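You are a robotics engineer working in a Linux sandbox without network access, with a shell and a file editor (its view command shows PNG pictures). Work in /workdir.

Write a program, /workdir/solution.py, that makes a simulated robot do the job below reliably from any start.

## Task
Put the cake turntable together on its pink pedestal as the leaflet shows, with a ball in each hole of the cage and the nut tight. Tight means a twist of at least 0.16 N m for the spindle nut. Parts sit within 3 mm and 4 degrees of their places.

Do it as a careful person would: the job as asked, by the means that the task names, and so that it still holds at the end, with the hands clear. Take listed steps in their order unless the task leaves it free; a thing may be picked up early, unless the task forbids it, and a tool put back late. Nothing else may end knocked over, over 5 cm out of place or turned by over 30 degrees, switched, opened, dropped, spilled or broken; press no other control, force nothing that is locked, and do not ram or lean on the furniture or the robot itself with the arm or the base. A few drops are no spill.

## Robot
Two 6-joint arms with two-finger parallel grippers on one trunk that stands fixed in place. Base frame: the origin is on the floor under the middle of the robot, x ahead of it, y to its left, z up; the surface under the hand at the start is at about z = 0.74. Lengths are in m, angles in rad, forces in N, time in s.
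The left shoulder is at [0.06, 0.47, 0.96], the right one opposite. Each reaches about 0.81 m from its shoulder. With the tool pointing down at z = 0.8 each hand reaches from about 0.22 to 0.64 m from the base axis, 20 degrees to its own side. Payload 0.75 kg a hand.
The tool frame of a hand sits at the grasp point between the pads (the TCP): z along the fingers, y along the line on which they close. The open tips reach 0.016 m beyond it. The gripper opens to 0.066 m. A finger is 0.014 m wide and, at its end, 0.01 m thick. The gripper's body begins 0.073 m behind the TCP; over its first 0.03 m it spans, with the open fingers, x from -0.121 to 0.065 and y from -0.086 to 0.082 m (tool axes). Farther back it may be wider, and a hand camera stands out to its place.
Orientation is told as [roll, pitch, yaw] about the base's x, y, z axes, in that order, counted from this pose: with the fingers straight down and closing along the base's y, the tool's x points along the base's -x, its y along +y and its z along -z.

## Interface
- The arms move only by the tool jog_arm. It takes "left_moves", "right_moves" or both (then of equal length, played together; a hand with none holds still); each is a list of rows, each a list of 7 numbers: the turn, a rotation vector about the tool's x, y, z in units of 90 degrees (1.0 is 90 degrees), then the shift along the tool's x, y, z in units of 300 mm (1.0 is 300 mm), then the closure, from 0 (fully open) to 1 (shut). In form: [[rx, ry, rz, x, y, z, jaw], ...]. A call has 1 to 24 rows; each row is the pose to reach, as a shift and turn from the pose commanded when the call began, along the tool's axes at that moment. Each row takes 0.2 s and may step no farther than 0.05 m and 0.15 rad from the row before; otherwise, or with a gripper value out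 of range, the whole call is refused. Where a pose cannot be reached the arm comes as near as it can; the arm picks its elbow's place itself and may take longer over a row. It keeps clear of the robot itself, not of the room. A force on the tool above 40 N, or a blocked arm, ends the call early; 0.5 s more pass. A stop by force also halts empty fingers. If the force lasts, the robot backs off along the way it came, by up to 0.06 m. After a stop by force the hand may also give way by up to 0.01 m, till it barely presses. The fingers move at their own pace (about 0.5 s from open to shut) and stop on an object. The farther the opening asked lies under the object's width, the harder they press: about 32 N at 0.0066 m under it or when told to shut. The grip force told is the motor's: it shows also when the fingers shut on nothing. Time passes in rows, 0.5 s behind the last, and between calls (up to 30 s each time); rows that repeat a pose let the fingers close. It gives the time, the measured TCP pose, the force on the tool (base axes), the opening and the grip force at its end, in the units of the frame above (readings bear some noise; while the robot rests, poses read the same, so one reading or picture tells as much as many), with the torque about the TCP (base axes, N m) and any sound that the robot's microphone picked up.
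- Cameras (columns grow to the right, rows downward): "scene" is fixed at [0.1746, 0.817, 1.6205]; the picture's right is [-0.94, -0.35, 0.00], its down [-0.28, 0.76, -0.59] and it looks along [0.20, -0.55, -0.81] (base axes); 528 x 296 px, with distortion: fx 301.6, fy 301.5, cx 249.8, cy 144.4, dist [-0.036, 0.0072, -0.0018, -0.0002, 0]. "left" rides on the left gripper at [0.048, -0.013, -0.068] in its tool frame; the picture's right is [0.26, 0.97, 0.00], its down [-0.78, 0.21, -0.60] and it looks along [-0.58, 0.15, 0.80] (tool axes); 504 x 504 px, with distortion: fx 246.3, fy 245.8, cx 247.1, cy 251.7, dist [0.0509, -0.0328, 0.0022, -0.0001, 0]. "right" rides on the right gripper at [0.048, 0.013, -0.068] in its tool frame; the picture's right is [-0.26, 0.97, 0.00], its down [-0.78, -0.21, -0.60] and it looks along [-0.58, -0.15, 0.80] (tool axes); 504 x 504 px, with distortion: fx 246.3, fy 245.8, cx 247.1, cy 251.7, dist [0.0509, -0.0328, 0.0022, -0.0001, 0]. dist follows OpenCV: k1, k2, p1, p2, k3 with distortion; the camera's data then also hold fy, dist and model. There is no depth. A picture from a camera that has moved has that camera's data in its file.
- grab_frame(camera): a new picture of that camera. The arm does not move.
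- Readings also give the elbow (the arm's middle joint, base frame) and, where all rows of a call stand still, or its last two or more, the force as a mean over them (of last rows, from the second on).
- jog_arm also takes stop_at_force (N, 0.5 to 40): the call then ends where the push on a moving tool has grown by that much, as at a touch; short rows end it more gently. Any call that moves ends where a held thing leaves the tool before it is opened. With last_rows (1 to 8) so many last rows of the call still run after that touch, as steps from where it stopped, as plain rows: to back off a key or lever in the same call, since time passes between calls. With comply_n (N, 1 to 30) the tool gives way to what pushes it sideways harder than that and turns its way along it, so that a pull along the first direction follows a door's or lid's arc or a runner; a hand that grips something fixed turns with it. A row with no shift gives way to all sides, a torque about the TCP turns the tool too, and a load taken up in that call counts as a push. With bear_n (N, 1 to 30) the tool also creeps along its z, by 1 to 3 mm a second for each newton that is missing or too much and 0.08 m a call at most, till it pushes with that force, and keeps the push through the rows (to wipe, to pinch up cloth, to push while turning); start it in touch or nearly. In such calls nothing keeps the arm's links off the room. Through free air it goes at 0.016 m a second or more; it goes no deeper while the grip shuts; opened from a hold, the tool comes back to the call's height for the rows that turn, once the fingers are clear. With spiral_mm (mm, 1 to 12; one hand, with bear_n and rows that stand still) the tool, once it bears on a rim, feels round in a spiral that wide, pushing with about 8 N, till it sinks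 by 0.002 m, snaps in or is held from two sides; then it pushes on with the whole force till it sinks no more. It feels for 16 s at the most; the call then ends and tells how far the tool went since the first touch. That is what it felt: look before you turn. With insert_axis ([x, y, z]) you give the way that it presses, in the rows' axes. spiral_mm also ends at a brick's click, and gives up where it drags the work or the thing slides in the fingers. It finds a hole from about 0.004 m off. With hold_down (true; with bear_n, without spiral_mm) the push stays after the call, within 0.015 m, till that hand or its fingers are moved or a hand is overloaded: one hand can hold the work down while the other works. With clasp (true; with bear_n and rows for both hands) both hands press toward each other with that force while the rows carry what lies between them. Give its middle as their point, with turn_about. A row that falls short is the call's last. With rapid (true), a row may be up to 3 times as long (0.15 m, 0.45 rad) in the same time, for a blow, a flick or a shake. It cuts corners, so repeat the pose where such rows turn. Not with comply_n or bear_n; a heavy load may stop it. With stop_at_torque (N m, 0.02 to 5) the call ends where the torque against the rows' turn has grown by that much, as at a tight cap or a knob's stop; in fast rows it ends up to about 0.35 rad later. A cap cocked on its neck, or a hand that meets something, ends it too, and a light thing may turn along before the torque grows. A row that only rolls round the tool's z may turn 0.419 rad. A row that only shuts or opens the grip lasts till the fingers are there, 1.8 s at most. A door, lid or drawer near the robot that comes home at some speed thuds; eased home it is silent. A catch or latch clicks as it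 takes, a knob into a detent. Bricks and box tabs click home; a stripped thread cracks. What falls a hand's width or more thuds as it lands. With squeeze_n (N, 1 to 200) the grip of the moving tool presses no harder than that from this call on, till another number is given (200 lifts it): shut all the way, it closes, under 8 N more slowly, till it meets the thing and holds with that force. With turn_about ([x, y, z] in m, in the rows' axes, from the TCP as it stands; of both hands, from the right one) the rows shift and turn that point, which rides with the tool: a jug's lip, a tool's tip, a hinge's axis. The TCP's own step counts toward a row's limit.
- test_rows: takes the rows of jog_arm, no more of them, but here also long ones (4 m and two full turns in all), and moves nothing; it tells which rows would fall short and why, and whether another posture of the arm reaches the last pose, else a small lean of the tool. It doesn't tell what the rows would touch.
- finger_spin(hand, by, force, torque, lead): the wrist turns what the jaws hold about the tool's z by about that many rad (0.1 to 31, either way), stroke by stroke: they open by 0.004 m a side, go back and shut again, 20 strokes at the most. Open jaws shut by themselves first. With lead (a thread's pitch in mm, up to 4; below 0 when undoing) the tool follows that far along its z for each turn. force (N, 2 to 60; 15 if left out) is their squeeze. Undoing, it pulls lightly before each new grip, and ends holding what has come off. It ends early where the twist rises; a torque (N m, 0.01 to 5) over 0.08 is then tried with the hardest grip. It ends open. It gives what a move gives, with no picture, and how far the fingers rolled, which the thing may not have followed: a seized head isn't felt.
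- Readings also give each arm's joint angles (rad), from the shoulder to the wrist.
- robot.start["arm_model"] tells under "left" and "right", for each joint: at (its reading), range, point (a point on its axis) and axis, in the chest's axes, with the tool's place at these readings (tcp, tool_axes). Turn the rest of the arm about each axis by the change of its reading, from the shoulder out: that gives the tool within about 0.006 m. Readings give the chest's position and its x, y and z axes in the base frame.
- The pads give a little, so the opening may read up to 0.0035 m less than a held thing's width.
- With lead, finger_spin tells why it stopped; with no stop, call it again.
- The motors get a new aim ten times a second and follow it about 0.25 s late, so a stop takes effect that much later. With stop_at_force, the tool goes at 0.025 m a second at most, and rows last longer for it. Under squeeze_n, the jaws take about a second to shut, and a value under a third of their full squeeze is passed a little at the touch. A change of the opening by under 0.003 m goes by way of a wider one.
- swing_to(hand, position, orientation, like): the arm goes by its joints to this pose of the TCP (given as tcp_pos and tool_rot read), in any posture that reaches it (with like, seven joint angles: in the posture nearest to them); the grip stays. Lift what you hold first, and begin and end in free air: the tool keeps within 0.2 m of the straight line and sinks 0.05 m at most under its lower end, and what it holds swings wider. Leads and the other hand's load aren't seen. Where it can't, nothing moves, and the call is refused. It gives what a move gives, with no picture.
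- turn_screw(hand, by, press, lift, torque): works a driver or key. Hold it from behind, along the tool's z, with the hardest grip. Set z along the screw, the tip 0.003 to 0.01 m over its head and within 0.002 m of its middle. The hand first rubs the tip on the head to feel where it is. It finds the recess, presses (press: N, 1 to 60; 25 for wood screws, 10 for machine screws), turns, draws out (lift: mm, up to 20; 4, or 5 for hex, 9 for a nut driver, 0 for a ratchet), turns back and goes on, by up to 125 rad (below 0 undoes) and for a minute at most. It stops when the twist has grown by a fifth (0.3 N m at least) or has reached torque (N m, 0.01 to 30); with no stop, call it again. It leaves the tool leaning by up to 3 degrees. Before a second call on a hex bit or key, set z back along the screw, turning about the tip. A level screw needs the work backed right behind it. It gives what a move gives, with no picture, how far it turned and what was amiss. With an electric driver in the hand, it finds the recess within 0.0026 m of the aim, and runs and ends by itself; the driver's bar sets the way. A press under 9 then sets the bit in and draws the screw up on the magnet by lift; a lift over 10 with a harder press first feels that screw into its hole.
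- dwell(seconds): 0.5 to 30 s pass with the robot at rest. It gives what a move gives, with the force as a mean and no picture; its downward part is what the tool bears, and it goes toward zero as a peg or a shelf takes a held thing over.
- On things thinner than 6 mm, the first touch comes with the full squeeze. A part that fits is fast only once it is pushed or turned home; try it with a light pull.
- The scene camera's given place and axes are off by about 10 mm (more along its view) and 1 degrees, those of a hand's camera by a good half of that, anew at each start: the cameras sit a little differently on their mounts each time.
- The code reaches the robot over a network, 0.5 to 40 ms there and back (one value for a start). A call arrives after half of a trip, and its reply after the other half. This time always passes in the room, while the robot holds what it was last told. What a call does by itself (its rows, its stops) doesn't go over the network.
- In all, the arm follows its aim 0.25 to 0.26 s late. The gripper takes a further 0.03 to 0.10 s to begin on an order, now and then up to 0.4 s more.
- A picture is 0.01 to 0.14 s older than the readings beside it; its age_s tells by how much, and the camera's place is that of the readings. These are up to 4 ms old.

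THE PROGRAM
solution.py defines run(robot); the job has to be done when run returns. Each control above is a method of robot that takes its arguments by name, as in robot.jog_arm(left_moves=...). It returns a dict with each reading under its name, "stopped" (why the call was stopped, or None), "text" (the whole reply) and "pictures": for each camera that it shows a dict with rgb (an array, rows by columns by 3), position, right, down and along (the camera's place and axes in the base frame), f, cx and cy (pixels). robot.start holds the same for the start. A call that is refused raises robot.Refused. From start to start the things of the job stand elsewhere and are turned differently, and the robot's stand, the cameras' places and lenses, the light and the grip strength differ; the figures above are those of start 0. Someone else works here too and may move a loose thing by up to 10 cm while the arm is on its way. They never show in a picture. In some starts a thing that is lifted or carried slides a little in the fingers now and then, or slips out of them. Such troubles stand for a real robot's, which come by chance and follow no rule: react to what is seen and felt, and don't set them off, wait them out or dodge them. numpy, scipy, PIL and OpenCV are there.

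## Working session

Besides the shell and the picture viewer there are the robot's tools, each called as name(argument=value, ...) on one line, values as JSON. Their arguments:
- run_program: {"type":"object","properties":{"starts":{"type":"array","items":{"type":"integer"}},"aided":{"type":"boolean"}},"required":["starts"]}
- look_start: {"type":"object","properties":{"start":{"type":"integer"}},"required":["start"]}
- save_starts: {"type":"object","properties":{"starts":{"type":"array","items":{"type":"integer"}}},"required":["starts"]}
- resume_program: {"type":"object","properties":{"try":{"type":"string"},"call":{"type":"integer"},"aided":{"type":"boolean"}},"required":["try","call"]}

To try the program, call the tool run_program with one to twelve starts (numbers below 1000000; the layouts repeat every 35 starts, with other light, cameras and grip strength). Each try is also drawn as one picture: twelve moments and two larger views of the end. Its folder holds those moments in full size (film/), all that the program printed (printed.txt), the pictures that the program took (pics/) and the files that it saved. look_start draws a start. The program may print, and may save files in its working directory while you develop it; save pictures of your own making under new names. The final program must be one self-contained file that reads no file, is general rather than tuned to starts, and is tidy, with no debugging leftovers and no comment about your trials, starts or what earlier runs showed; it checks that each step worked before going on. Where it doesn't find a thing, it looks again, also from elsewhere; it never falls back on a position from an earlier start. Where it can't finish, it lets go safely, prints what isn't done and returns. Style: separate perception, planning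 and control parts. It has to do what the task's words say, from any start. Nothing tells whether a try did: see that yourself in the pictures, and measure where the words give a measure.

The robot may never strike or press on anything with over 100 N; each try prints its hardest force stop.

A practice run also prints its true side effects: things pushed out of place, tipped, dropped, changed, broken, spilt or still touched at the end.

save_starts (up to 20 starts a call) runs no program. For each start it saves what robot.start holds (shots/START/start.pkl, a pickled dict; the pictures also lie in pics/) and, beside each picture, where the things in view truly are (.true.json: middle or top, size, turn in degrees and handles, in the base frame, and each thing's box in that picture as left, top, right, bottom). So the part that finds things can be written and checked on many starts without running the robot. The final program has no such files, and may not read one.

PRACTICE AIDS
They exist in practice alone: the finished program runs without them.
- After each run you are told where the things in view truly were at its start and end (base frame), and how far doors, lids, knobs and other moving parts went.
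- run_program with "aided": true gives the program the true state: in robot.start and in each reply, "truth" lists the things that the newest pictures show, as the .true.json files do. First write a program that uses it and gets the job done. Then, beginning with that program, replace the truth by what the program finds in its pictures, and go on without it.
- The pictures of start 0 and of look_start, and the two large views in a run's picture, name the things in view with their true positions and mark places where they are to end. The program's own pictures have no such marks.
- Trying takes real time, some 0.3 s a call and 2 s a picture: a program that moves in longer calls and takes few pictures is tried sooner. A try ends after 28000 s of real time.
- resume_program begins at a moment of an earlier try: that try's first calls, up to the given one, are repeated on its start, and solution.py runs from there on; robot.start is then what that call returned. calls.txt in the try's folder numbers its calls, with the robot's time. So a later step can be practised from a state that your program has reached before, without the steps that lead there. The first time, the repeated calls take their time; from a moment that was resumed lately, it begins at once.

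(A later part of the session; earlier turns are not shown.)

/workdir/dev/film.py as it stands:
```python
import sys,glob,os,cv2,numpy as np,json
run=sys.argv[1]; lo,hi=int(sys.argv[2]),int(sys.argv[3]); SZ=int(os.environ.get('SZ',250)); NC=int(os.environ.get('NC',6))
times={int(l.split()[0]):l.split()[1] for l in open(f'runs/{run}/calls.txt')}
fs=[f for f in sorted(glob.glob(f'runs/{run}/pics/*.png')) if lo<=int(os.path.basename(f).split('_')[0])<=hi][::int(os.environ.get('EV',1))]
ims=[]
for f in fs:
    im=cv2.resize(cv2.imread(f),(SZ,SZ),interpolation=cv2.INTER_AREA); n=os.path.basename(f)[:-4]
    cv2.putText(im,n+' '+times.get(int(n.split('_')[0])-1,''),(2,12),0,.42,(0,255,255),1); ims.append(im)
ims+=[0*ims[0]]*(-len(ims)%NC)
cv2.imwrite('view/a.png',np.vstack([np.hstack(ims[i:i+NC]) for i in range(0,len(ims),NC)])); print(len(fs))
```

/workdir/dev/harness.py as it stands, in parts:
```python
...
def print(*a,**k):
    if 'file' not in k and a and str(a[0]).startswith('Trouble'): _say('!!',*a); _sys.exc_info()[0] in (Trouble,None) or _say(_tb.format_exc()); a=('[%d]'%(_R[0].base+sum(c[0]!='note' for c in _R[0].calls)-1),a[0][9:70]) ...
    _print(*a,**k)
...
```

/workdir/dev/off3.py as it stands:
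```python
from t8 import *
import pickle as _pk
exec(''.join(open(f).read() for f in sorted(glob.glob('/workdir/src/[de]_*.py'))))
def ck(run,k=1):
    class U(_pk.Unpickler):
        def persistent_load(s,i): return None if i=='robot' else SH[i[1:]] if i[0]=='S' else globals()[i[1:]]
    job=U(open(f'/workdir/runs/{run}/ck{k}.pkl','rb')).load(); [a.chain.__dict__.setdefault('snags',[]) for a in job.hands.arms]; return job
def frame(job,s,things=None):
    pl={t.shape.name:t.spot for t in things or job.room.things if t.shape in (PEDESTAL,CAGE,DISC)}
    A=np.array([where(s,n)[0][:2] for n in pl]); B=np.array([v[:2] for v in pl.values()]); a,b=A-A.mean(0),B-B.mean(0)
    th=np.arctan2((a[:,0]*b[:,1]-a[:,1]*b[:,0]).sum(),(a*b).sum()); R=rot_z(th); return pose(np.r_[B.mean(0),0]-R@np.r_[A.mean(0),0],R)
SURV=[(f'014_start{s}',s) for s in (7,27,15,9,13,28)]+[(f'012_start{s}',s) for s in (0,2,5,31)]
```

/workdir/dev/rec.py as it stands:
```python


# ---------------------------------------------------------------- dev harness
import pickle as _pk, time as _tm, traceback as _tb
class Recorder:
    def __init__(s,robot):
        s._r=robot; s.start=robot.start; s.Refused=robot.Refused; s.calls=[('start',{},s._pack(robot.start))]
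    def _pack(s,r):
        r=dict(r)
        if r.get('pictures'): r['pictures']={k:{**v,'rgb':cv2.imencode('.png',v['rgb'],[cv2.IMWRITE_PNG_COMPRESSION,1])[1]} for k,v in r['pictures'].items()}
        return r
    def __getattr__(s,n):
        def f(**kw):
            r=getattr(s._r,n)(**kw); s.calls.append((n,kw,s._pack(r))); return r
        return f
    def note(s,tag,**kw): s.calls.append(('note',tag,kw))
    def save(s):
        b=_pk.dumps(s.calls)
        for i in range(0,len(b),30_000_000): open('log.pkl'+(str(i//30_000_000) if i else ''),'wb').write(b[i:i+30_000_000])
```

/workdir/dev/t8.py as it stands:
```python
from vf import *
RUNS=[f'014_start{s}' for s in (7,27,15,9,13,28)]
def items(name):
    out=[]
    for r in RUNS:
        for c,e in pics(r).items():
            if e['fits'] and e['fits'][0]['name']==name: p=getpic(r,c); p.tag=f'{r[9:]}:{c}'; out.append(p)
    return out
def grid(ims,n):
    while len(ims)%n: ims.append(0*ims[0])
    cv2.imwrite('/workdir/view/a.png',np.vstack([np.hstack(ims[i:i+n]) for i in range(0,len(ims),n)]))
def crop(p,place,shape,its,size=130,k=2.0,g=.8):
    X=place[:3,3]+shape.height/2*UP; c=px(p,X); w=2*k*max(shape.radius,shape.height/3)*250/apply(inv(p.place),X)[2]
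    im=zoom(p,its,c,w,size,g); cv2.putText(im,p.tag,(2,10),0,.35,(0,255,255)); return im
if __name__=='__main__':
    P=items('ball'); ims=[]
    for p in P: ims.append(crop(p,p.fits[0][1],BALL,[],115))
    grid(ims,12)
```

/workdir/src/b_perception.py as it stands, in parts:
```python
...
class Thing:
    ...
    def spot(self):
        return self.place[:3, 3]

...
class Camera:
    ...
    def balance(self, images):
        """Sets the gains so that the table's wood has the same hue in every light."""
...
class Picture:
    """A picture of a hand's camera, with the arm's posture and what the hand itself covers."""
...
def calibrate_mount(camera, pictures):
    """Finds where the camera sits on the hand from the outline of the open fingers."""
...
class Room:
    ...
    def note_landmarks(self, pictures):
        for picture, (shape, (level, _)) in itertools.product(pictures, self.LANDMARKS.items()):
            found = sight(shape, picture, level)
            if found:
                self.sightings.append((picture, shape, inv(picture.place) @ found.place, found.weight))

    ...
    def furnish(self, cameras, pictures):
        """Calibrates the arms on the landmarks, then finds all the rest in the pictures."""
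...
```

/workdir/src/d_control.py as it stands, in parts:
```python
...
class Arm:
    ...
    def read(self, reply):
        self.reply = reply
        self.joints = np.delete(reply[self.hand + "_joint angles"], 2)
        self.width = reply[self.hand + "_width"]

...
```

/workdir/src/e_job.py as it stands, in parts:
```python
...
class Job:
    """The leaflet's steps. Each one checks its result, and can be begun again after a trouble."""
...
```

View /workdir/view/a.png

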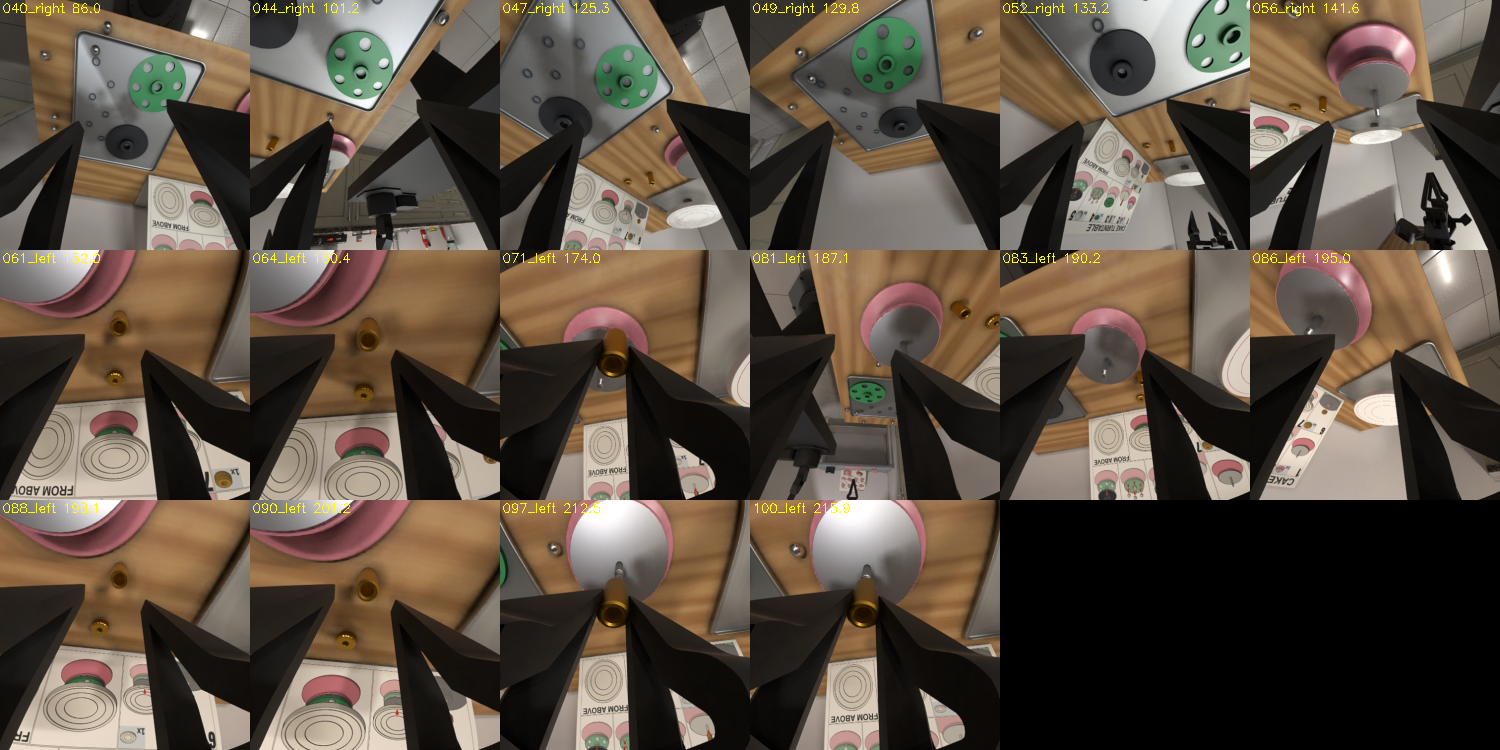

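run_program(starts=[294,295,296,297,298,299,300,301,302,303,304,305])

```text
start 294: the program ran to its end; ended at 1089 s after 674 calls; force stops 0; side effects: none; picture: runs/048_start294/film.png
truly, at the start (base frame, m): turntable pedestal middle [0.4, 0.291, 0.794], turned -169.0 degrees; brass bush middle [0.576, 0.292, 0.761], turned -58.0 degrees; ball cage middle [0.38, 0.01, 0.753], turned -90.0 degrees; steel ball middle [0.595, -0.132, 0.753], turned -63.0 degrees; steel ball middle [0.358, -0.131, 0.753], turned -93.0 degrees; steel ball middle [0.482, -0.257, 0.749], turned -108.0 degrees; steel ball middle [0.31, -0.166, 0.753], turned 21.0 degrees; steel ball middle [0.317, 0.152, 0.749], turned 17.0 degrees; steel ball middle [0.359, -0.226, 0.749], turned 6.0 degrees; bearing disc middle [0.54, 0.01, 0.754], turned -90.0 degrees; turntable platter middle [0.491, 0.584, 0.789], turned -87.0 degrees; spindle nut middle [0.293, 0.592, 0.75], turned 11.0 degrees; bearing tray middle [0.46, -0.045, 0.746], turned -90.0 degrees; turntable leaflet middle [0.745, 0.322, 0.873], turned -89.0 degrees
truly, at the end (base frame, m): turntable pedestal middle [0.401, 0.29, 0.794], turned -169.0 degrees; ball cage middle [0.401, 0.29, 0.804], turned -60.0 degrees; bearing disc middle [0.401, 0.29, 0.824], turned 0.0 degrees; turntable platter middle [0.402, 0.289, 0.839], turned -120.0 degrees; platter tray middle [0.443, 0.582, 0.772], turned -86.0 degrees
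The turntable is together.

start 295: the program ran to its end; ended at 1094 s after 679 calls; force stops 0; side effects: none; picture: runs/048_start295/film.png
truly, at the start (base frame, m): turntable pedestal middle [0.481, 0.276, 0.794], turned -68.0 degrees; brass bush middle [0.287, 0.28, 0.761], turned -152.0 degrees; ball cage middle [0.344, 0.008, 0.753], turned -67.0 degrees; steel ball middle [0.355, -0.109, 0.753], turned 1.0 degrees; steel ball middle [0.653, -0.132, 0.749], turned -5.0 degrees; steel ball middle [0.328, -0.152, 0.753], turned 62.0 degrees; steel ball middle [0.374, -0.216, 0.749], turned -178.0 degrees; steel ball middle [0.529, -0.242, 0.749], turned 176.0 degrees; steel ball middle [0.436, -0.141, 0.753], turned 177.0 degrees; bearing disc middle [0.526, 0.013, 0.754], turned -91.0 degrees; turntable platter middle [0.373, 0.67, 0.763], turned -37.0 degrees; spindle nut middle [0.329, 0.341, 0.746], turned 165.0 degrees; bearing tray middle [0.445, -0.041, 0.746], turned -91.0 degrees
truly, at the end (base frame, m): turntable pedestal middle [0.482, 0.276, 0.794], turned -68.0 degrees; turntable platter middle [0.483, 0.277, 0.839], turned -72.0 degrees; platter tray middle [0.449, 0.603, 0.772], turned -89.0 degrees
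Trouble: the nut is not where it was.
The turntable is together.

start 296: the program ran to its end; ended at 1119 s after 719 calls; force stops 0; side effects: none; picture: runs/048_start296/film.png
truly, at the start (base frame, m): turntable pedestal middle [0.458, 0.21, 0.794], turned 3.0 degrees; brass bush middle [0.608, 0.267, 0.761], turned 113.0 degrees; ball cage middle [0.38, -0.04, 0.753], turned -90.0 degrees; steel ball middle [0.386, 0.084, 0.749], turned 116.0 degrees; steel ball middle [0.537, 0.089, 0.749], turned -87.0 degrees; steel ball middle [0.484, 0.089, 0.749], turned -12.0 degrees; steel ball middle [0.432, -0.293, 0.749], turned -60.0 degrees; steel ball middle [0.556, -0.162, 0.753], turned 118.0 degrees; steel ball middle [0.503, -0.147, 0.753], turned 11.0 degrees; bearing disc middle [0.544, -0.028, 0.754], turned 23.0 degrees; turntable platter middle [0.373, 0.512, 0.763], turned 87.0 degrees; spindle nut middle [0.351, 0.337, 0.746], turned -168.0 degrees; bearing tray middle [0.46, -0.095, 0.746], turned -90.0 degrees
truly, at the end (base frame, m): turntable platter middle [0.46, 0.208, 0.839], turned 85.0 degrees; platter tray middle [0.456, 0.531, 0.772], turned -88.0 degrees
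Trouble: the disc is not where it was.
Trouble: the nut has not caught the thread.
The turntable is together.

start 297: the program ran to its end; ended at 1410 s after 841 calls; force stops 0; side effects: none; picture: runs/048_start297/film.png
truly, at the start (base frame, m): turntable pedestal middle [0.363, 0.071, 0.794], turned 132.0 degrees; brass bush middle [0.539, 0.036, 0.761], turned 57.0 degrees; ball cage middle [0.38, -0.19, 0.753], turned -90.0 degrees; steel ball middle [0.597, -0.067, 0.749], turned 177.0 degrees; steel ball middle [0.586, -0.427, 0.749], turned -37.0 degrees; steel ball middle [0.518, -0.408, 0.749], turned 73.0 degrees; steel ball middle [0.279, -0.164, 0.749], turned -170.0 degrees; steel ball middle [0.531, -0.351, 0.753], turned -80.0 degrees; steel ball middle [0.598, -0.322, 0.753], turned 3.0 degrees; bearing disc middle [0.54, -0.19, 0.754], turned -90.0 degrees; turntable platter middle [0.505, 0.365, 0.789], turned -90.0 degrees; spindle nut middle [0.264, 0.312, 0.746], turned -166.0 degrees; bearing tray middle [0.46, -0.245, 0.746], turned -90.0 degrees; platter tray middle [0.46, 0.365, 0.772], turned -90.0 degrees; turntable leaflet middle [0.742, 0.06, 0.873], turned -90.0 degrees
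truly, at the end (base frame, m): turntable pedestal middle [0.364, 0.069, 0.794], turned 132.0 degrees; ball cage middle [0.365, 0.07, 0.804], turned -132.0 degrees; turntable platter middle [0.366, 0.07, 0.839], turned -126.0 degrees; platter tray middle [0.459, 0.366, 0.772], turned -90.0 degrees; bearing tray middle [0.46, -0.245, 0.746], turned -90.0 degrees
The turntable is together.

start 298: the program ran to its end; ended at 1162 s after 728 calls; force stops 0; side effects: none; picture: runs/048_start298/film.png
truly, at the start (base frame, m): turntable pedestal middle [0.476, 0.192, 0.794], turned 90.0 degrees; brass bush middle [0.467, 0.413, 0.765], turned -43.0 degrees; ball cage middle [0.356, -0.037, 0.753], turned -169.0 degrees; steel ball middle [0.362, 0.179, 0.749], turned 2.0 degrees; steel ball middle [0.29, -0.272, 0.749], turned -76.0 degrees; steel ball middle [0.419, -0.277, 0.749], turned -138.0 degrees; steel ball middle [0.48, -0.278, 0.749], turned 38.0 degrees; steel ball middle [0.556, -0.272, 0.749], turned 79.0 degrees; steel ball middle [0.396, -0.179, 0.753], turned 111.0 degrees; bearing disc middle [0.529, -0.028, 0.754], turned -89.0 degrees; turntable platter middle [0.406, 0.597, 0.763], turned 167.0 degrees; spindle nut middle [0.343, 0.309, 0.746], turned -86.0 degrees; bearing tray middle [0.449, -0.084, 0.746], turned -89.0 degrees; turntable leaflet middle [0.744, 0.196, 0.873], turned -91.0 degrees; platter tray middle [0.452, 0.498, 0.772], turned -89.0 degrees
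truly, at the end (base frame, m): turntable pedestal middle [0.476, 0.191, 0.794], turned 90.0 degrees; turntable platter middle [0.476, 0.192, 0.839], turned 147.0 degrees; platter tray middle [0.452, 0.497, 0.772], turned -89.0 degrees
Trouble: the left arm stopped short (stopped in row 6 (left hand): the held thing left the tool; the commanded pose is now the measured one).
The turntable is together.

start 299: the program ran to its end; ended at 979 s after 628 calls; force stops 0; side effects: none; picture: runs/048_start299/film.png
truly, at the start (base frame, m): turntable pedestal middle [0.46, 0.241, 0.794], turned 117.0 degrees; brass bush middle [0.287, 0.347, 0.761], turned 146.0 degrees; ball cage middle [0.38, 0.01, 0.753], turned -90.0 degrees; steel ball middle [0.265, -0.029, 0.749], turned 120.0 degrees; steel ball middle [0.273, 0.122, 0.749], turned -49.0 degrees; steel ball middle [0.445, -0.254, 0.749], turned -62.0 degrees; steel ball middle [0.349, -0.257, 0.749], turned 60.0 degrees; steel ball middle [0.617, 0.18, 0.749], turned -88.0 degrees; steel ball middle [0.607, -0.223, 0.749], turned -146.0 degrees; bearing disc middle [0.54, 0.01, 0.754], turned -90.0 degrees; turntable platter middle [0.494, 0.588, 0.789], turned -88.0 degrees; spindle nut middle [0.461, 0.398, 0.746], turned -60.0 degrees; bearing tray middle [0.46, -0.045, 0.746], turned -90.0 degrees; turntable leaflet middle [0.742, 0.26, 0.873], turned -90.0 degrees; platter tray middle [0.449, 0.587, 0.772], turned -88.0 degrees
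truly, at the end (base frame, m): turntable pedestal middle [0.461, 0.24, 0.794], turned 117.0 degrees; turntable platter middle [0.463, 0.239, 0.839], turned -118.0 degrees; platter tray middle [0.445, 0.588, 0.772], turned -88.0 degrees
The turntable is together.

start 300: the program ran to its end; ended at 1151 s after 699 calls; force stops 0; side effects: none; picture: runs/048_start300/film.png
truly, at the start (base frame, m): turntable pedestal middle [0.535, 0.129, 0.794], turned 136.0 degrees; brass bush middle [0.555, 0.285, 0.761], turned 89.0 degrees; ball cage middle [0.427, -0.072, 0.753], turned -4.0 degrees; steel ball middle [0.426, -0.339, 0.749], turned 4.0 degrees; steel ball middle [0.649, -0.193, 0.753], turned 161.0 degrees; steel ball middle [0.551, -0.232, 0.756], turned 159.0 degrees; steel ball middle [0.353, 0.146, 0.749], turned -16.0 degrees; steel ball middle [0.486, -0.301, 0.749], turned 46.0 degrees; steel ball middle [0.445, -0.223, 0.753], turned 123.0 degrees; bearing disc middle [0.59, -0.09, 0.754], turned -90.0 degrees; turntable platter middle [0.555, 0.465, 0.789], turned -90.0 degrees; spindle nut middle [0.319, 0.537, 0.746], turned -16.0 degrees; bearing tray middle [0.51, -0.145, 0.746], turned -90.0 degrees
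truly, at the end (base frame, m): turntable pedestal middle [0.511, 0.149, 0.794], turned 141.0 degrees; ball cage middle [0.511, 0.149, 0.804], turned 32.0 degrees; bearing disc middle [0.512, 0.148, 0.824], turned -42.0 degrees; turntable platter middle [0.512, 0.148, 0.839], turned -117.0 degrees; platter tray middle [0.506, 0.467, 0.772], turned -90.0 degrees
The turntable is together.

start 301: the program ran to its end; ended at 1280 s after 737 calls; force stops 0; side effects: none; picture: runs/048_start301/film.png
truly, at the start (base frame, m): turntable pedestal middle [0.562, 0.203, 0.794], turned -87.0 degrees; brass bush middle [0.455, 0.357, 0.761], turned -107.0 degrees; ball cage middle [0.43, 0.01, 0.753], turned -90.0 degrees; steel ball middle [0.338, 0.189, 0.749], turned -38.0 degrees; steel ball middle [0.544, -0.136, 0.756], turned -2.0 degrees; steel ball middle [0.518, -0.08, 0.753], turned 60.0 degrees; steel ball middle [0.316, -0.158, 0.749], turned -128.0 degrees; steel ball middle [0.448, -0.254, 0.749], turned -156.0 degrees; steel ball middle [0.39, 0.18, 0.749], turned -111.0 degrees; bearing disc middle [0.59, 0.01, 0.754], turned -90.0 degrees; turntable platter middle [0.426, 0.682, 0.763], turned -113.0 degrees; spindle nut middle [0.391, 0.274, 0.746], turned 6.0 degrees; bearing tray middle [0.51, -0.045, 0.746], turned -90.0 degrees; turntable leaflet middle [0.792, 0.26, 0.873], turned -90.0 degrees; platter tray middle [0.502, 0.597, 0.772], turned -88.0 degrees
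truly, at the end (base frame, m): turntable pedestal middle [0.563, 0.203, 0.794], turned -87.0 degrees; ball cage middle [0.563, 0.202, 0.804], turned -61.0 degrees; bearing disc middle [0.563, 0.202, 0.824], turned -72.0 degrees; turntable platter middle [0.494, 0.307, 0.778], turned -102.0 degrees; spindle nut middle [0.563, 0.203, 0.844], turned -153.0 degrees; platter tray middle [0.502, 0.596, 0.772], turned -88.0 degrees
Trouble: the ball is not where it was.
Trouble: the disc is not where it was.
Trouble: the left arm stopped short (stopped in row 24 (left hand): the held thing left the tool; the commanded pose is now the measured one).
Trouble: the platter is not where it was.
Trouble: the platter is not where it was.
Trouble: the platter is not where it was.
Trouble: the platter is not where it was.
Trouble: the platter is not where it was.
Trouble: the platter is not where it was.
Trouble: the platter is not where it was.
Not done: the platter.

start 302: the program ran to its end; ended at 1025 s after 669 calls; force stops 0; side effects: none; picture: runs/048_start302/film.png
truly, at the start (base frame, m): turntable pedestal middle [0.363, 0.283, 0.794], turned 88.0 degrees; brass bush middle [0.584, 0.456, 0.765], turned -36.0 degrees; ball cage middle [0.38, 0.01, 0.753], turned -90.0 degrees; steel ball middle [0.554, 0.18, 0.749], turned -121.0 degrees; steel ball middle [0.487, 0.27, 0.749], turned 175.0 degrees; steel ball middle [0.47, -0.146, 0.753], turned 96.0 degrees; steel ball middle [0.55, -0.119, 0.753], turned 14.0 degrees; steel ball middle [0.459, -0.254, 0.749], turned -104.0 degrees; steel ball middle [0.578, 0.111, 0.749], turned 167.0 degrees; bearing disc middle [0.54, 0.01, 0.754], turned -90.0 degrees; turntable platter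 middle [0.38, 0.668, 0.763], turned -145.0 degrees; spindle nut middle [0.59, 0.254, 0.746], turned -74.0 degrees; bearing tray middle [0.46, -0.045, 0.746], turned -90.0 degrees; platter tray middle [0.449, 0.567, 0.772], turned -91.0 degrees
truly, at the end (base frame, m): turntable pedestal middle [0.364, 0.283, 0.794], turned 88.0 degrees; ball cage middle [0.364, 0.283, 0.804], turned -72.0 degrees; turntable platter middle [0.364, 0.284, 0.839], turned 163.0 degrees; platter tray middle [0.449, 0.567, 0.772], turned -91.0 degrees
Trouble: the left arm stopped short (stopped in row 8 (left hand): the held thing left the tool; the commanded pose is now the measured one).
The turntable is together.

start 303: the program ran to its end; ended at 1050 s after 674 calls; force stops 0; side effects: none; picture: runs/048_start303/film.png
truly, at the start (base frame, m): turntable pedestal middle [0.428, 0.215, 0.794], turned 2.0 degrees; brass bush middle [0.3, 0.181, 0.761], turned -101.0 degrees; ball cage middle [0.37, -0.037, 0.753], turned 24.0 degrees; steel ball middle [0.491, -0.27, 0.749], turned -19.0 degrees; steel ball middle [0.49, 0.097, 0.749], turned -146.0 degrees; steel ball middle [0.39, -0.294, 0.749], turned 0.0 degrees; steel ball middle [0.257, -0.117, 0.749], turned -133.0 degrees; steel ball middle [0.342, -0.22, 0.753], turned 30.0 degrees; steel ball middle [0.457, -0.191, 0.753], turned 147.0 degrees; bearing disc middle [0.54, -0.04, 0.754], turned -90.0 degrees; turntable platter middle [0.395, 0.595, 0.763], turned -29.0 degrees; spindle nut middle [0.576, 0.201, 0.746], turned 148.0 degrees; bearing tray middle [0.46, -0.095, 0.746], turned -90.0 degrees
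truly, at the end (base frame, m): turntable pedestal middle [0.429, 0.215, 0.794], turned 2.0 degrees; turntable platter middle [0.43, 0.215, 0.839], turned -52.0 degrees; platter tray middle [0.451, 0.512, 0.772], turned -93.0 degrees
The turntable is together.

start 304: the program ran to its end; ended at 1189 s after 714 calls; force stops 0; side effects: none; picture: runs/048_start304/film.png
truly, at the start (base frame, m): turntable pedestal middle [0.369, 0.228, 0.794], turned -2.0 degrees; brass bush middle [0.347, 0.648, 0.765], turned -37.0 degrees; ball cage middle [0.375, -0.004, 0.753], turned -160.0 degrees; steel ball middle [0.563, -0.086, 0.753], turned 36.0 degrees; steel ball middle [0.564, 0.122, 0.749], turned 162.0 degrees; steel ball middle [0.559, -0.232, 0.749], turned -118.0 degrees; steel ball middle [0.522, 0.224, 0.749], turned 138.0 degrees; steel ball middle [0.587, -0.126, 0.753], turned -13.0 degrees; steel ball middle [0.38, -0.216, 0.749], turned 150.0 degrees; bearing disc middle [0.54, 0.01, 0.754], turned -90.0 degrees; turntable platter middle [0.38, 0.488, 0.763], turned -1.0 degrees; bearing tray middle [0.46, -0.045, 0.746], turned -90.0 degrees; platter tray middle [0.448, 0.576, 0.772], turned -90.0 degrees; turntable leaflet middle [0.749, 0.216, 0.873], turned -90.0 degrees
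truly, at the end (base frame, m): turntable pedestal middle [0.37, 0.227, 0.794], turned -2.0 degrees; ball cage middle [0.369, 0.228, 0.804], turned -140.0 degrees; turntable platter middle [0.37, 0.226, 0.839], turned -16.0 degrees; platter tray middle [0.448, 0.576, 0.772], turned -90.0 degrees
Trouble: no nut can be found.
The turntable is together.

start 305: the program ran to its end; ended at 1207 s after 749 calls; force stops 0; side effects: none; picture: runs/048_start305/film.png
truly, at the start (base frame, m): turntable pedestal middle [0.489, 0.23, 0.794], turned 69.0 degrees; brass bush middle [0.304, 0.216, 0.761], turned -88.0 degrees; ball cage middle [0.38, -0.007, 0.753], turned -90.0 degrees; steel ball middle [0.355, -0.18, 0.753], turned -120.0 degrees; steel ball middle [0.526, -0.1, 0.753], turned -48.0 degrees; steel ball middle [0.505, -0.271, 0.749], turned 114.0 degrees; steel ball middle [0.582, -0.107, 0.753], turned -41.0 degrees; steel ball middle [0.565, -0.187, 0.753], turned 127.0 degrees; steel ball middle [0.525, -0.177, 0.753], turned 161.0 degrees; bearing disc middle [0.54, -0.008, 0.754], turned -90.0 degrees; turntable platter middle [0.5, 0.524, 0.789], turned -92.0 degrees; spindle nut middle [0.295, 0.294, 0.746], turned 25.0 degrees; bearing tray middle [0.459, -0.063, 0.746], turned -90.0 degrees
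truly, at the end (base frame, m): turntable pedestal middle [0.491, 0.229, 0.794], turned 69.0 degrees; ball cage middle [0.491, 0.229, 0.804], turned -72.0 degrees; turntable platter middle [0.492, 0.229, 0.839], turned -124.0 degrees; platter tray middle [0.453, 0.527, 0.772], turned -92.0 degrees
Trouble: the disc is not where it was.
The turntable is together.
```

```bash
cd /workdir; export OMP_NUM_THREADS=1; ls runs/048_start301/pics | grep png | tail -42 | tr '\n' ' '; tail -95 runs/048_start301/calls.txt | head -45 | tr '\n' ';'
```

```text
542_left.png 578_left.png 608_left.png 639_left.png 655_left.png 658_left.png 664_left.png 670_left.png 677_left.png 679_left.png 681_left.png 684_left.png 686_left.png 688_left.png 690_left.png 692_left.png 698_left.png 704_left.png 706_left.png 708_left.png 710_left.png 716_left.png 721_left.png 724_left.png 726_left.png 728_left.png 734_left.png 739_left.png 741_left.png 743_left.png 745_left.png 752_left.png 757_left.png 759_left.png 761_left.png 763_left.png 770_left.png 775_left.png 777_left.png 779_left.png 781_left.png 787_left.png 643 1009.3 s jog_arm;644 1014.6 s jog_arm;645 1016.5 s jog_arm;646 1018.2 s jog_arm;647 1020.0 s jog_arm;648 1020.0 s grab_frame;649 1021.7 s jog_arm;650 1027.1 s jog_arm;651 1032.4 s jog_arm;652 1036.1 s jog_arm;653 1036.1 s grab_frame;654 1040.1 s jog_arm;655 1040.1 s grab_frame;656 1043.8 s jog_arm;657 1043.8 s grab_frame;658 1048.5 s jog_arm;659 1048.5 s grab_frame;660 1057.0 s jog_arm;661 1062.3 s jog_arm;662 1064.5 s jog_arm;663 1066.2 s jog_arm;664 1068.1 s jog_arm;665 1068.1 s grab_frame;666 1069.8 s jog_arm;667 1075.2 s jog_arm;668 1080.5 s jog_arm;669 1084.8 s jog_arm;670 1084.8 s grab_frame;671 1089.2 s jog_arm;672 1089.2 s grab_frame;673 1092.9 s jog_arm;674 1092.9 s grab_frame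;675 1097.5 s jog_arm;676 1097.5 s grab_frame;677 1105.4 s jog_arm;678 1110.8 s jog_arm;679 1112.9 s jog_arm;680 1114.6 s jog_arm;681 1116.5 s jog_arm;682 1116.5 s grab_frame;683 1118.3 s jog_arm;684 1123.8 s jog_arm;685 1129.1 s jog_arm;686 1133.4 s jog_arm;687 1133.4 s grab_frame;
```

View /workdir/runs/048_start301/film.png

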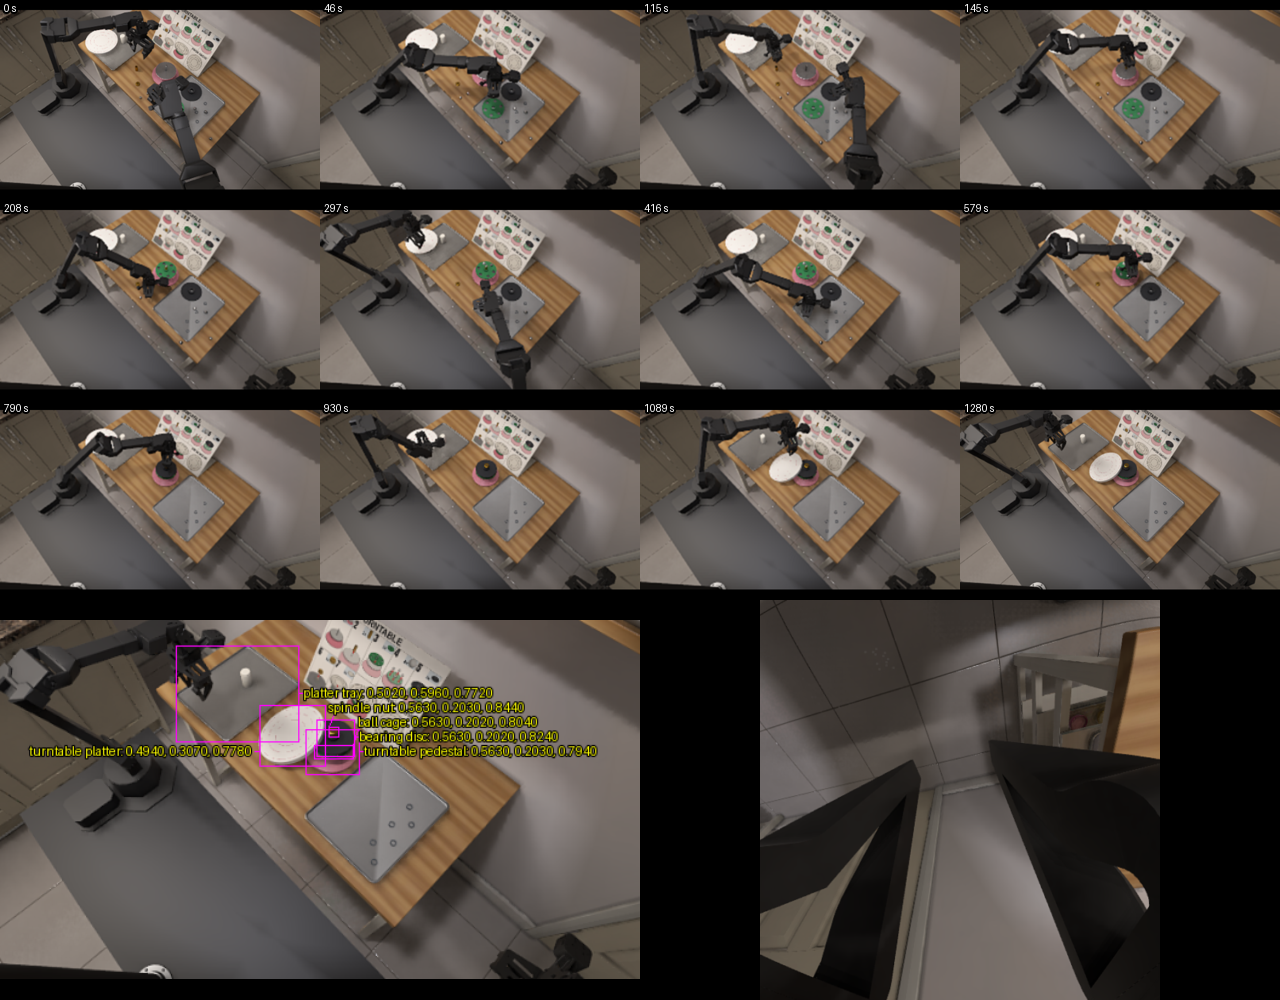

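```bash
cd /workdir; export OMP_NUM_THREADS=1; SZ=300 NC=5 python3 dev/film.py 048_start301 664 710; sed -n 615,650p runs/048_start301/calls.txt | tr '\n' ';'; cat dev/harness.py | head -60; wc -l dev/rec.py dev/off3.py
```

```text
15
615 935.1 s grab_frame;616 936.7 s jog_arm;617 938.8 s jog_arm;618 940.5 s jog_arm;619 946.0 s jog_arm;620 947.5 s jog_arm;621 947.5 s grab_frame;622 949.4 s jog_arm;623 955.0 s jog_arm;624 956.5 s jog_arm;625 957.2 s swing_to;626 962.5 s jog_arm;627 967.1 s jog_arm;628 967.1 s grab_frame;629 971.6 s jog_arm;630 971.6 s grab_frame;631 976.0 s jog_arm;632 976.0 s grab_frame;633 980.7 s jog_arm;634 980.7 s grab_frame;635 985.3 s jog_arm;636 985.3 s grab_frame;637 989.2 s jog_arm;638 989.2 s grab_frame;639 993.2 s jog_arm;640 993.2 s grab_frame;641 997.9 s jog_arm;642 998.0 s grab_frame;643 1009.3 s jog_arm;644 1014.6 s jog_arm;645 1016.5 s jog_arm;646 1018.2 s jog_arm;647 1020.0 s jog_arm;648 1020.0 s grab_frame;649 1021.7 s jog_arm;650 1027.1 s jog_arm;import io as _io, sys as _sys
_SH={v.name:v for v in list(globals().values()) if isinstance(v,Shape)}
class _P(_pk.Pickler):
    def persistent_id(s,o):
        if isinstance(o,Shape) and _SH.get(o.name) is o: return 'S'+o.name
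        if isinstance(o,Recorder): return 'robot'
        if isinstance(o,type) and globals().get(o.__name__) is o and o.__module__==Job.__module__: return 'C'+o.__name__
def _dump(job,f):
    job.room.sightings=[]
    for a in job.hands.arms: a.reply={k:v for k,v in a.reply.items() if k!='pictures'}
    _P(open(f,'wb')).dump(job)
def _load(f,robot):
    class U(_pk.Unpickler):
        def persistent_load(s,i): return robot if i=='robot' else _SH[i[1:]] if i[0]=='S' else globals()[i[1:]]
    return U(open(f,'rb')).load()
_LOG=open('dev.txt','w') if 'runs' in __import__('os').getcwd() or 1 else None
_R=[None]
def _say(*a):
    r=_R[0]; n=r.base+sum(c[0]!='note' for c in r.calls)-1 if r else 0
    print(n,*[np.round(x*1e3,1).tolist() if isinstance(x,np.ndarray) else round(x,3) if isinstance(x,float) else x for x in a],file=_LOG,flush=True)
_fit0=fit
def fit(shape,guess,pictures,doubt,*a,**k):
    f=_fit0(shape,guess,pictures,doubt,*a,**k)
    if _R[0] and _R[0].on and len(pictures)==1:
        _say('  fit',shape.name,f.place[:3,3],'moved',f.place[:3,3]-guess[:3,3],'tilt',f.place[:2,2],float(f.share),f.count) if shape.name not in('holes',"platter's side",'socket') or len(k)+len(a)==1 and doubt[0]==.003 else 0
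        p=pictures[0]; _R[0].note('fit',name=shape.name,count=f.count,shape=(shape.bodies,shape.edges,shape.walls) if shape.name=='turntable' else None,rel=inv(p.place)@f.place,guess=inv(p.place)@guess,share=f.share,mount=p.camera.mount,gains=p.camera.gains,errors=p.camera.chain.errors,told=p.camera.told)
    return f
_move0=Arm.move
def _move(s,*t,**k):
    r=_move0(s,*t,**k)
    if _R[0].on: _say(' ',s.hand[0],'move',t[-1][:3,3],'lean %.2f'%np.arccos(min(1,-t[-1][2,2])),'miss',s.tool[:3,3]-t[-1][:3,3],'w %.1f'%(s.width*1e3),r or '')
    return r
Arm.move=_move
_open0=Arm.set_opening
def _open(s,w,*a,**k):
    r=_open0(s,w,*a,**k); _say(' ',s.hand[0],'jaw',w,'w %.1f'%(s.width*1e3),s.reply[s.hand+'_grasp_force'],r or ''); return r
Arm.set_opening=_open
_held0=fit_held
def fit_held(shape,held,picture):
    h=_held0(shape,held,picture); _say('  held',shape.name,*((h[:3,3],h[:3,2],'at',(picture.tool@h)[:3,3],(picture.tool@h)[:2,2]) if h is not None else ['NONE'])); return h
_rough0=roughness
def roughness(p,s):
    r=_rough0(p,s); print(' r %s'%(r if r is None else round(r,2)),end='',file=_LOG); return r
_roll0=Arm.roll
def _roll(s,*a,**k):
    r=_roll0(s,*a,**k); _say('  roll %.3f -> %.3f wind %.2f'%(a[0],s.joints[5],s.wind_up),s.reply[s.hand+'_ft_torque'][2],s.tool[:3,3],'w %.1f'%(s.width*1e3),s.reply['stopped'] or ''); return r
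_nudge0=Arm.nudge
def _nudge(s,by):
    _nudge0(s,by); _say('  nudge',by,s.tool[:3,3])
Arm.nudge=_nudge
Arm.roll=_roll
_print=print
def print(*a,**k):
    if 'file' not in k and a and str(a[0]).startswith('Trouble'): _say('!!',*a); _sys.exc_info()[0] in (Trouble,None) or _say(_tb.format_exc()); a=('[%d]'%(_R[0].base+sum(c[0]!='note' for c in _R[0].calls)-1),a[0][9:70]); k={'end':' '}
    _print(*a,**k)
def run(robot):
    robot=_R[0]=Recorder(robot); robot.base=0; robot.on=False; first=0
    try:
        if RESUME:
            job=_load(f'/workdir/runs/{RESUME[0]}/ck{RESUME[1]}.pkl',robot); first=RESUME[1]+(RESUME[0]<'027'); [a.chain.__dict__.setdefault("snags",[]) for a in job.hands.arms]; robot.base=job.ncall
  19 dev/rec.py
  12 dev/off3.py
  31 total
```

View /workdir/view/a.png

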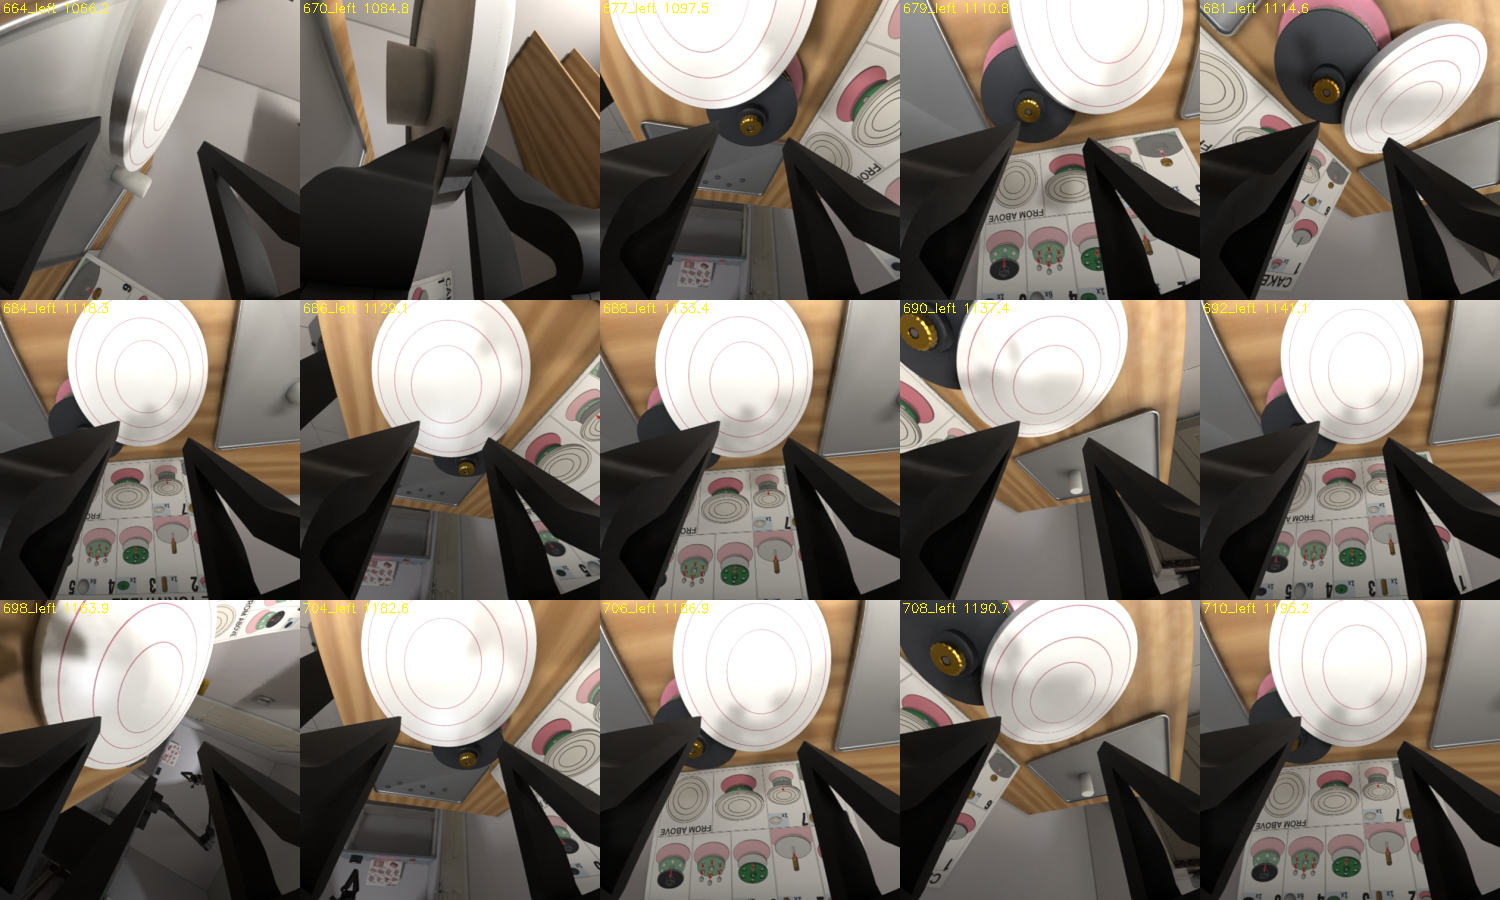

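save_starts(starts=[301])

```text
shots/301: start.pkl, pics/000_scene.true.json, pics/000_right.true.json, pics/000_left.true.json
```

```bash
cd /workdir; cp -r src old/src_ctx13; sed -n 60,100p dev/harness.py; cat dev/off3.py; cat dev/rec.py | cut -c1-220; ls runs/046_start270 | tr '\n' ' '
```

```text
            job=_load(f'/workdir/runs/{RESUME[0]}/ck{RESUME[1]}.pkl',robot); first=RESUME[1]+(RESUME[0]<'027'); [a.chain.__dict__.setdefault("snags",[]) for a in job.hands.arms]; robot.base=job.ncall
        else: job=Job(robot)
        for k,(name,step) in list(enumerate(job.steps()))[first:LAST]:
            job.ncall=robot.base+sum(c[0]!='note' for c in robot.calls)-1; robot.on=k>0
            _dump(job,f'ck{k}.pkl'); _say('STEP',k,name); t0=_tm.process_time(); ok=job.persist(step); _say('cpu',_tm.process_time()-t0)
            if k==0:
                for t in job.room.things: _say(t.shape.name,t.spot)
            if not ok: print('FAILED',k,name); break
        else:
            job.ncall=robot.base+sum(c[0]!='note' for c in robot.calls)-1; _dump(job,f'ck{k+1}.pkl'); _say('STEP',k+1); print('ok',k)
        if LAST>20: job.persist(job.withdraw)
    except Exception: print(_tb.format_exc()[-600:])
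    robot.save()
from t8 import *
import pickle as _pk
exec(''.join(open(f).read() for f in sorted(glob.glob('/workdir/src/[de]_*.py'))))
def ck(run,k=1):
    class U(_pk.Unpickler):
        def persistent_load(s,i): return None if i=='robot' else SH[i[1:]] if i[0]=='S' else globals()[i[1:]]
    job=U(open(f'/workdir/runs/{run}/ck{k}.pkl','rb')).load(); [a.chain.__dict__.setdefault('snags',[]) for a in job.hands.arms]; return job
def frame(job,s,things=None):
    pl={t.shape.name:t.spot for t in things or job.room.things if t.shape in (PEDESTAL,CAGE,DISC)}
    A=np.array([where(s,n)[0][:2] for n in pl]); B=np.array([v[:2] for v in pl.values()]); a,b=A-A.mean(0),B-B.mean(0)
    th=np.arctan2((a[:,0]*b[:,1]-a[:,1]*b[:,0]).sum(),(a*b).sum()); R=rot_z(th); return pose(np.r_[B.mean(0),0]-R@np.r_[A.mean(0),0],R)
SURV=[(f'014_start{s}',s) for s in (7,27,15,9,13,28)]+[(f'012_start{s}',s) for s in (0,2,5,31)]


# ---------------------------------------------------------------- dev harness
import pickle as _pk, time as _tm, traceback as _tb
class Recorder:
    def __init__(s,robot):
        s._r=robot; s.start=robot.start; s.Refused=robot.Refused; s.calls=[('start',{},s._pack(robot.start))]
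    def _pack(s,r):
        r=dict(r)
        if r.get('pictures'): r['pictures']={k:{**v,'rgb':cv2.imencode('.png',v['rgb'],[cv2.IMWRITE_PNG_COMPRESSION,1])[1]} for k,v in r['pictures'].items()}
        return r
    def __getattr__(s,n):
        def f(**kw):
            r=getattr(s._r,n)(**kw); s.calls.append((n,kw,s._pack(r))); return r
        return f
    def note(s,tag,**kw): s.calls.append(('note',tag,kw))
    def save(s):
        b=_pk.dumps(s.calls)
        for i in range(0,len(b),30_000_000): open('log.pkl'+(str(i//30_000_000) if i else ''),'wb').write(b[i:i+30_000_000])
calls.txt ck0.pkl ck1.pkl ck10.pkl ck11.pkl ck12.pkl ck13.pkl ck14.pkl ck15.pkl ck2.pkl ck3.pkl ck4.pkl ck5.pkl ck6.pkl ck7.pkl ck8.pkl ck9.pkl dev.txt film film.png log.pkl log.pkl1 pics printed.txt solution.py 
```

```bash
cd /workdir; export OMP_NUM_THREADS=1 OPENBLAS_NUM_THREADS=1
cat > dev/lean.py <<'EOF'
# offline state of a real-final run (no log): calibrate from its survey pictures
import sys,glob,os,json,pickle,time
exec(''.join(open(f).read() for f in sorted(glob.glob('/workdir/src/*.py'))))
SH={v.name:v for v in list(globals().values()) if isinstance(v,Shape)}
class FR:
    def __init__(s,start): s.start=start
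def shot(run,name,start):
    j=json.load(open(f'/workdir/runs/{run}/pics/{name}.json')); d=dict(start['pictures'][name.split('_')[1]]); d.update(j)
    d['rgb']=cv2.imread(f'/workdir/runs/{run}/pics/{name}.png')[...,::-1].copy(); return d
def dump(job,f):
    class P(pickle.Pickler):
        def persistent_id(s,o):
            if isinstance(o,Shape) and SH.get(o.name) is o: return 'S'+o.name
            if isinstance(o,FR): return 'robot'
            if isinstance(o,type) and globals().get(o.__name__) is o and o.__module__==Job.__module__: return 'C'+o.__name__
    job.room.sightings=[]
    for a in job.hands.arms: a.reply={k:v for k,v in a.reply.items() if k!='pictures'}
    P(open(f,'wb')).dump(job)
def load(f):
    class U(pickle.Unpickler):
        def persistent_load(s,i): return None if i=='robot' else SH[i[1:]] if i[0]=='S' else globals()[i[1:]]
    return U(open(f,'rb')).load()
def names(run): return [os.path.basename(f)[:-4] for f in sorted(glob.glob(f'/workdir/runs/{run}/pics/*.png'))][3:]
def survey(run,s):
    start=pickle.load(open(f'/workdir/shots/{s}/start.pkl','rb')); job=Job(FR(start)); ns=names(run); pics=[]
    k=next(i for i,n in enumerate(ns) if 'right' in n); m=next(i for i,n in enumerate(ns) if i>k and 'left' in n)
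    for arm,some,c in ((job.hands.left,ns[:k],5),(job.hands.right,ns[k:m],4)):
        p=[Picture(arm.camera,shot(run,n,start),arm.width) for n in some]
        arm.camera.balance([q.raw for q in p[:c]]); calibrate_mount(arm.camera,p[:c]); job.room.note_landmarks(p); pics+=p
    job.room.furnish([a.camera for a in job.hands.arms],pics); return job,start
if __name__=='__main__':
    job,start=survey('048_start301',301)
    for t in job.room.things: print(t.shape.name,t.spot.round(4))
    dump(job,'/tmp/j301.pkl')
EOF
time python3 dev/lean.py
```

```text
platter [0.4224 0.6858 0.7458]
pedestal [0.5643 0.208  0.7401]
disc [0.5946 0.0149 0.7425]
cage [0.4331 0.0138 0.7426]
leaflet [0.7016 0.2711 0.74  ]
tray [ 0.5143 -0.0405  0.7399]
tray [0.4992 0.6021 0.7399]
bush [0.4557 0.3601 0.74  ]
nut [0.3923 0.2753 0.74  ]
post [0.5442 0.6041 0.7439]
ball [ 0.3217 -0.1528  0.74  ]
ball [0.3395 0.1911 0.74  ]
ball [0.3922 0.1839 0.74  ]
ball [ 0.4509 -0.2473  0.74  ]
ball [ 0.5487 -0.1307  0.744 ]
ball [ 0.5206 -0.0747  0.744 ]
real	0m28.337s
user	0m25.038s
sys	0m2.145s
```

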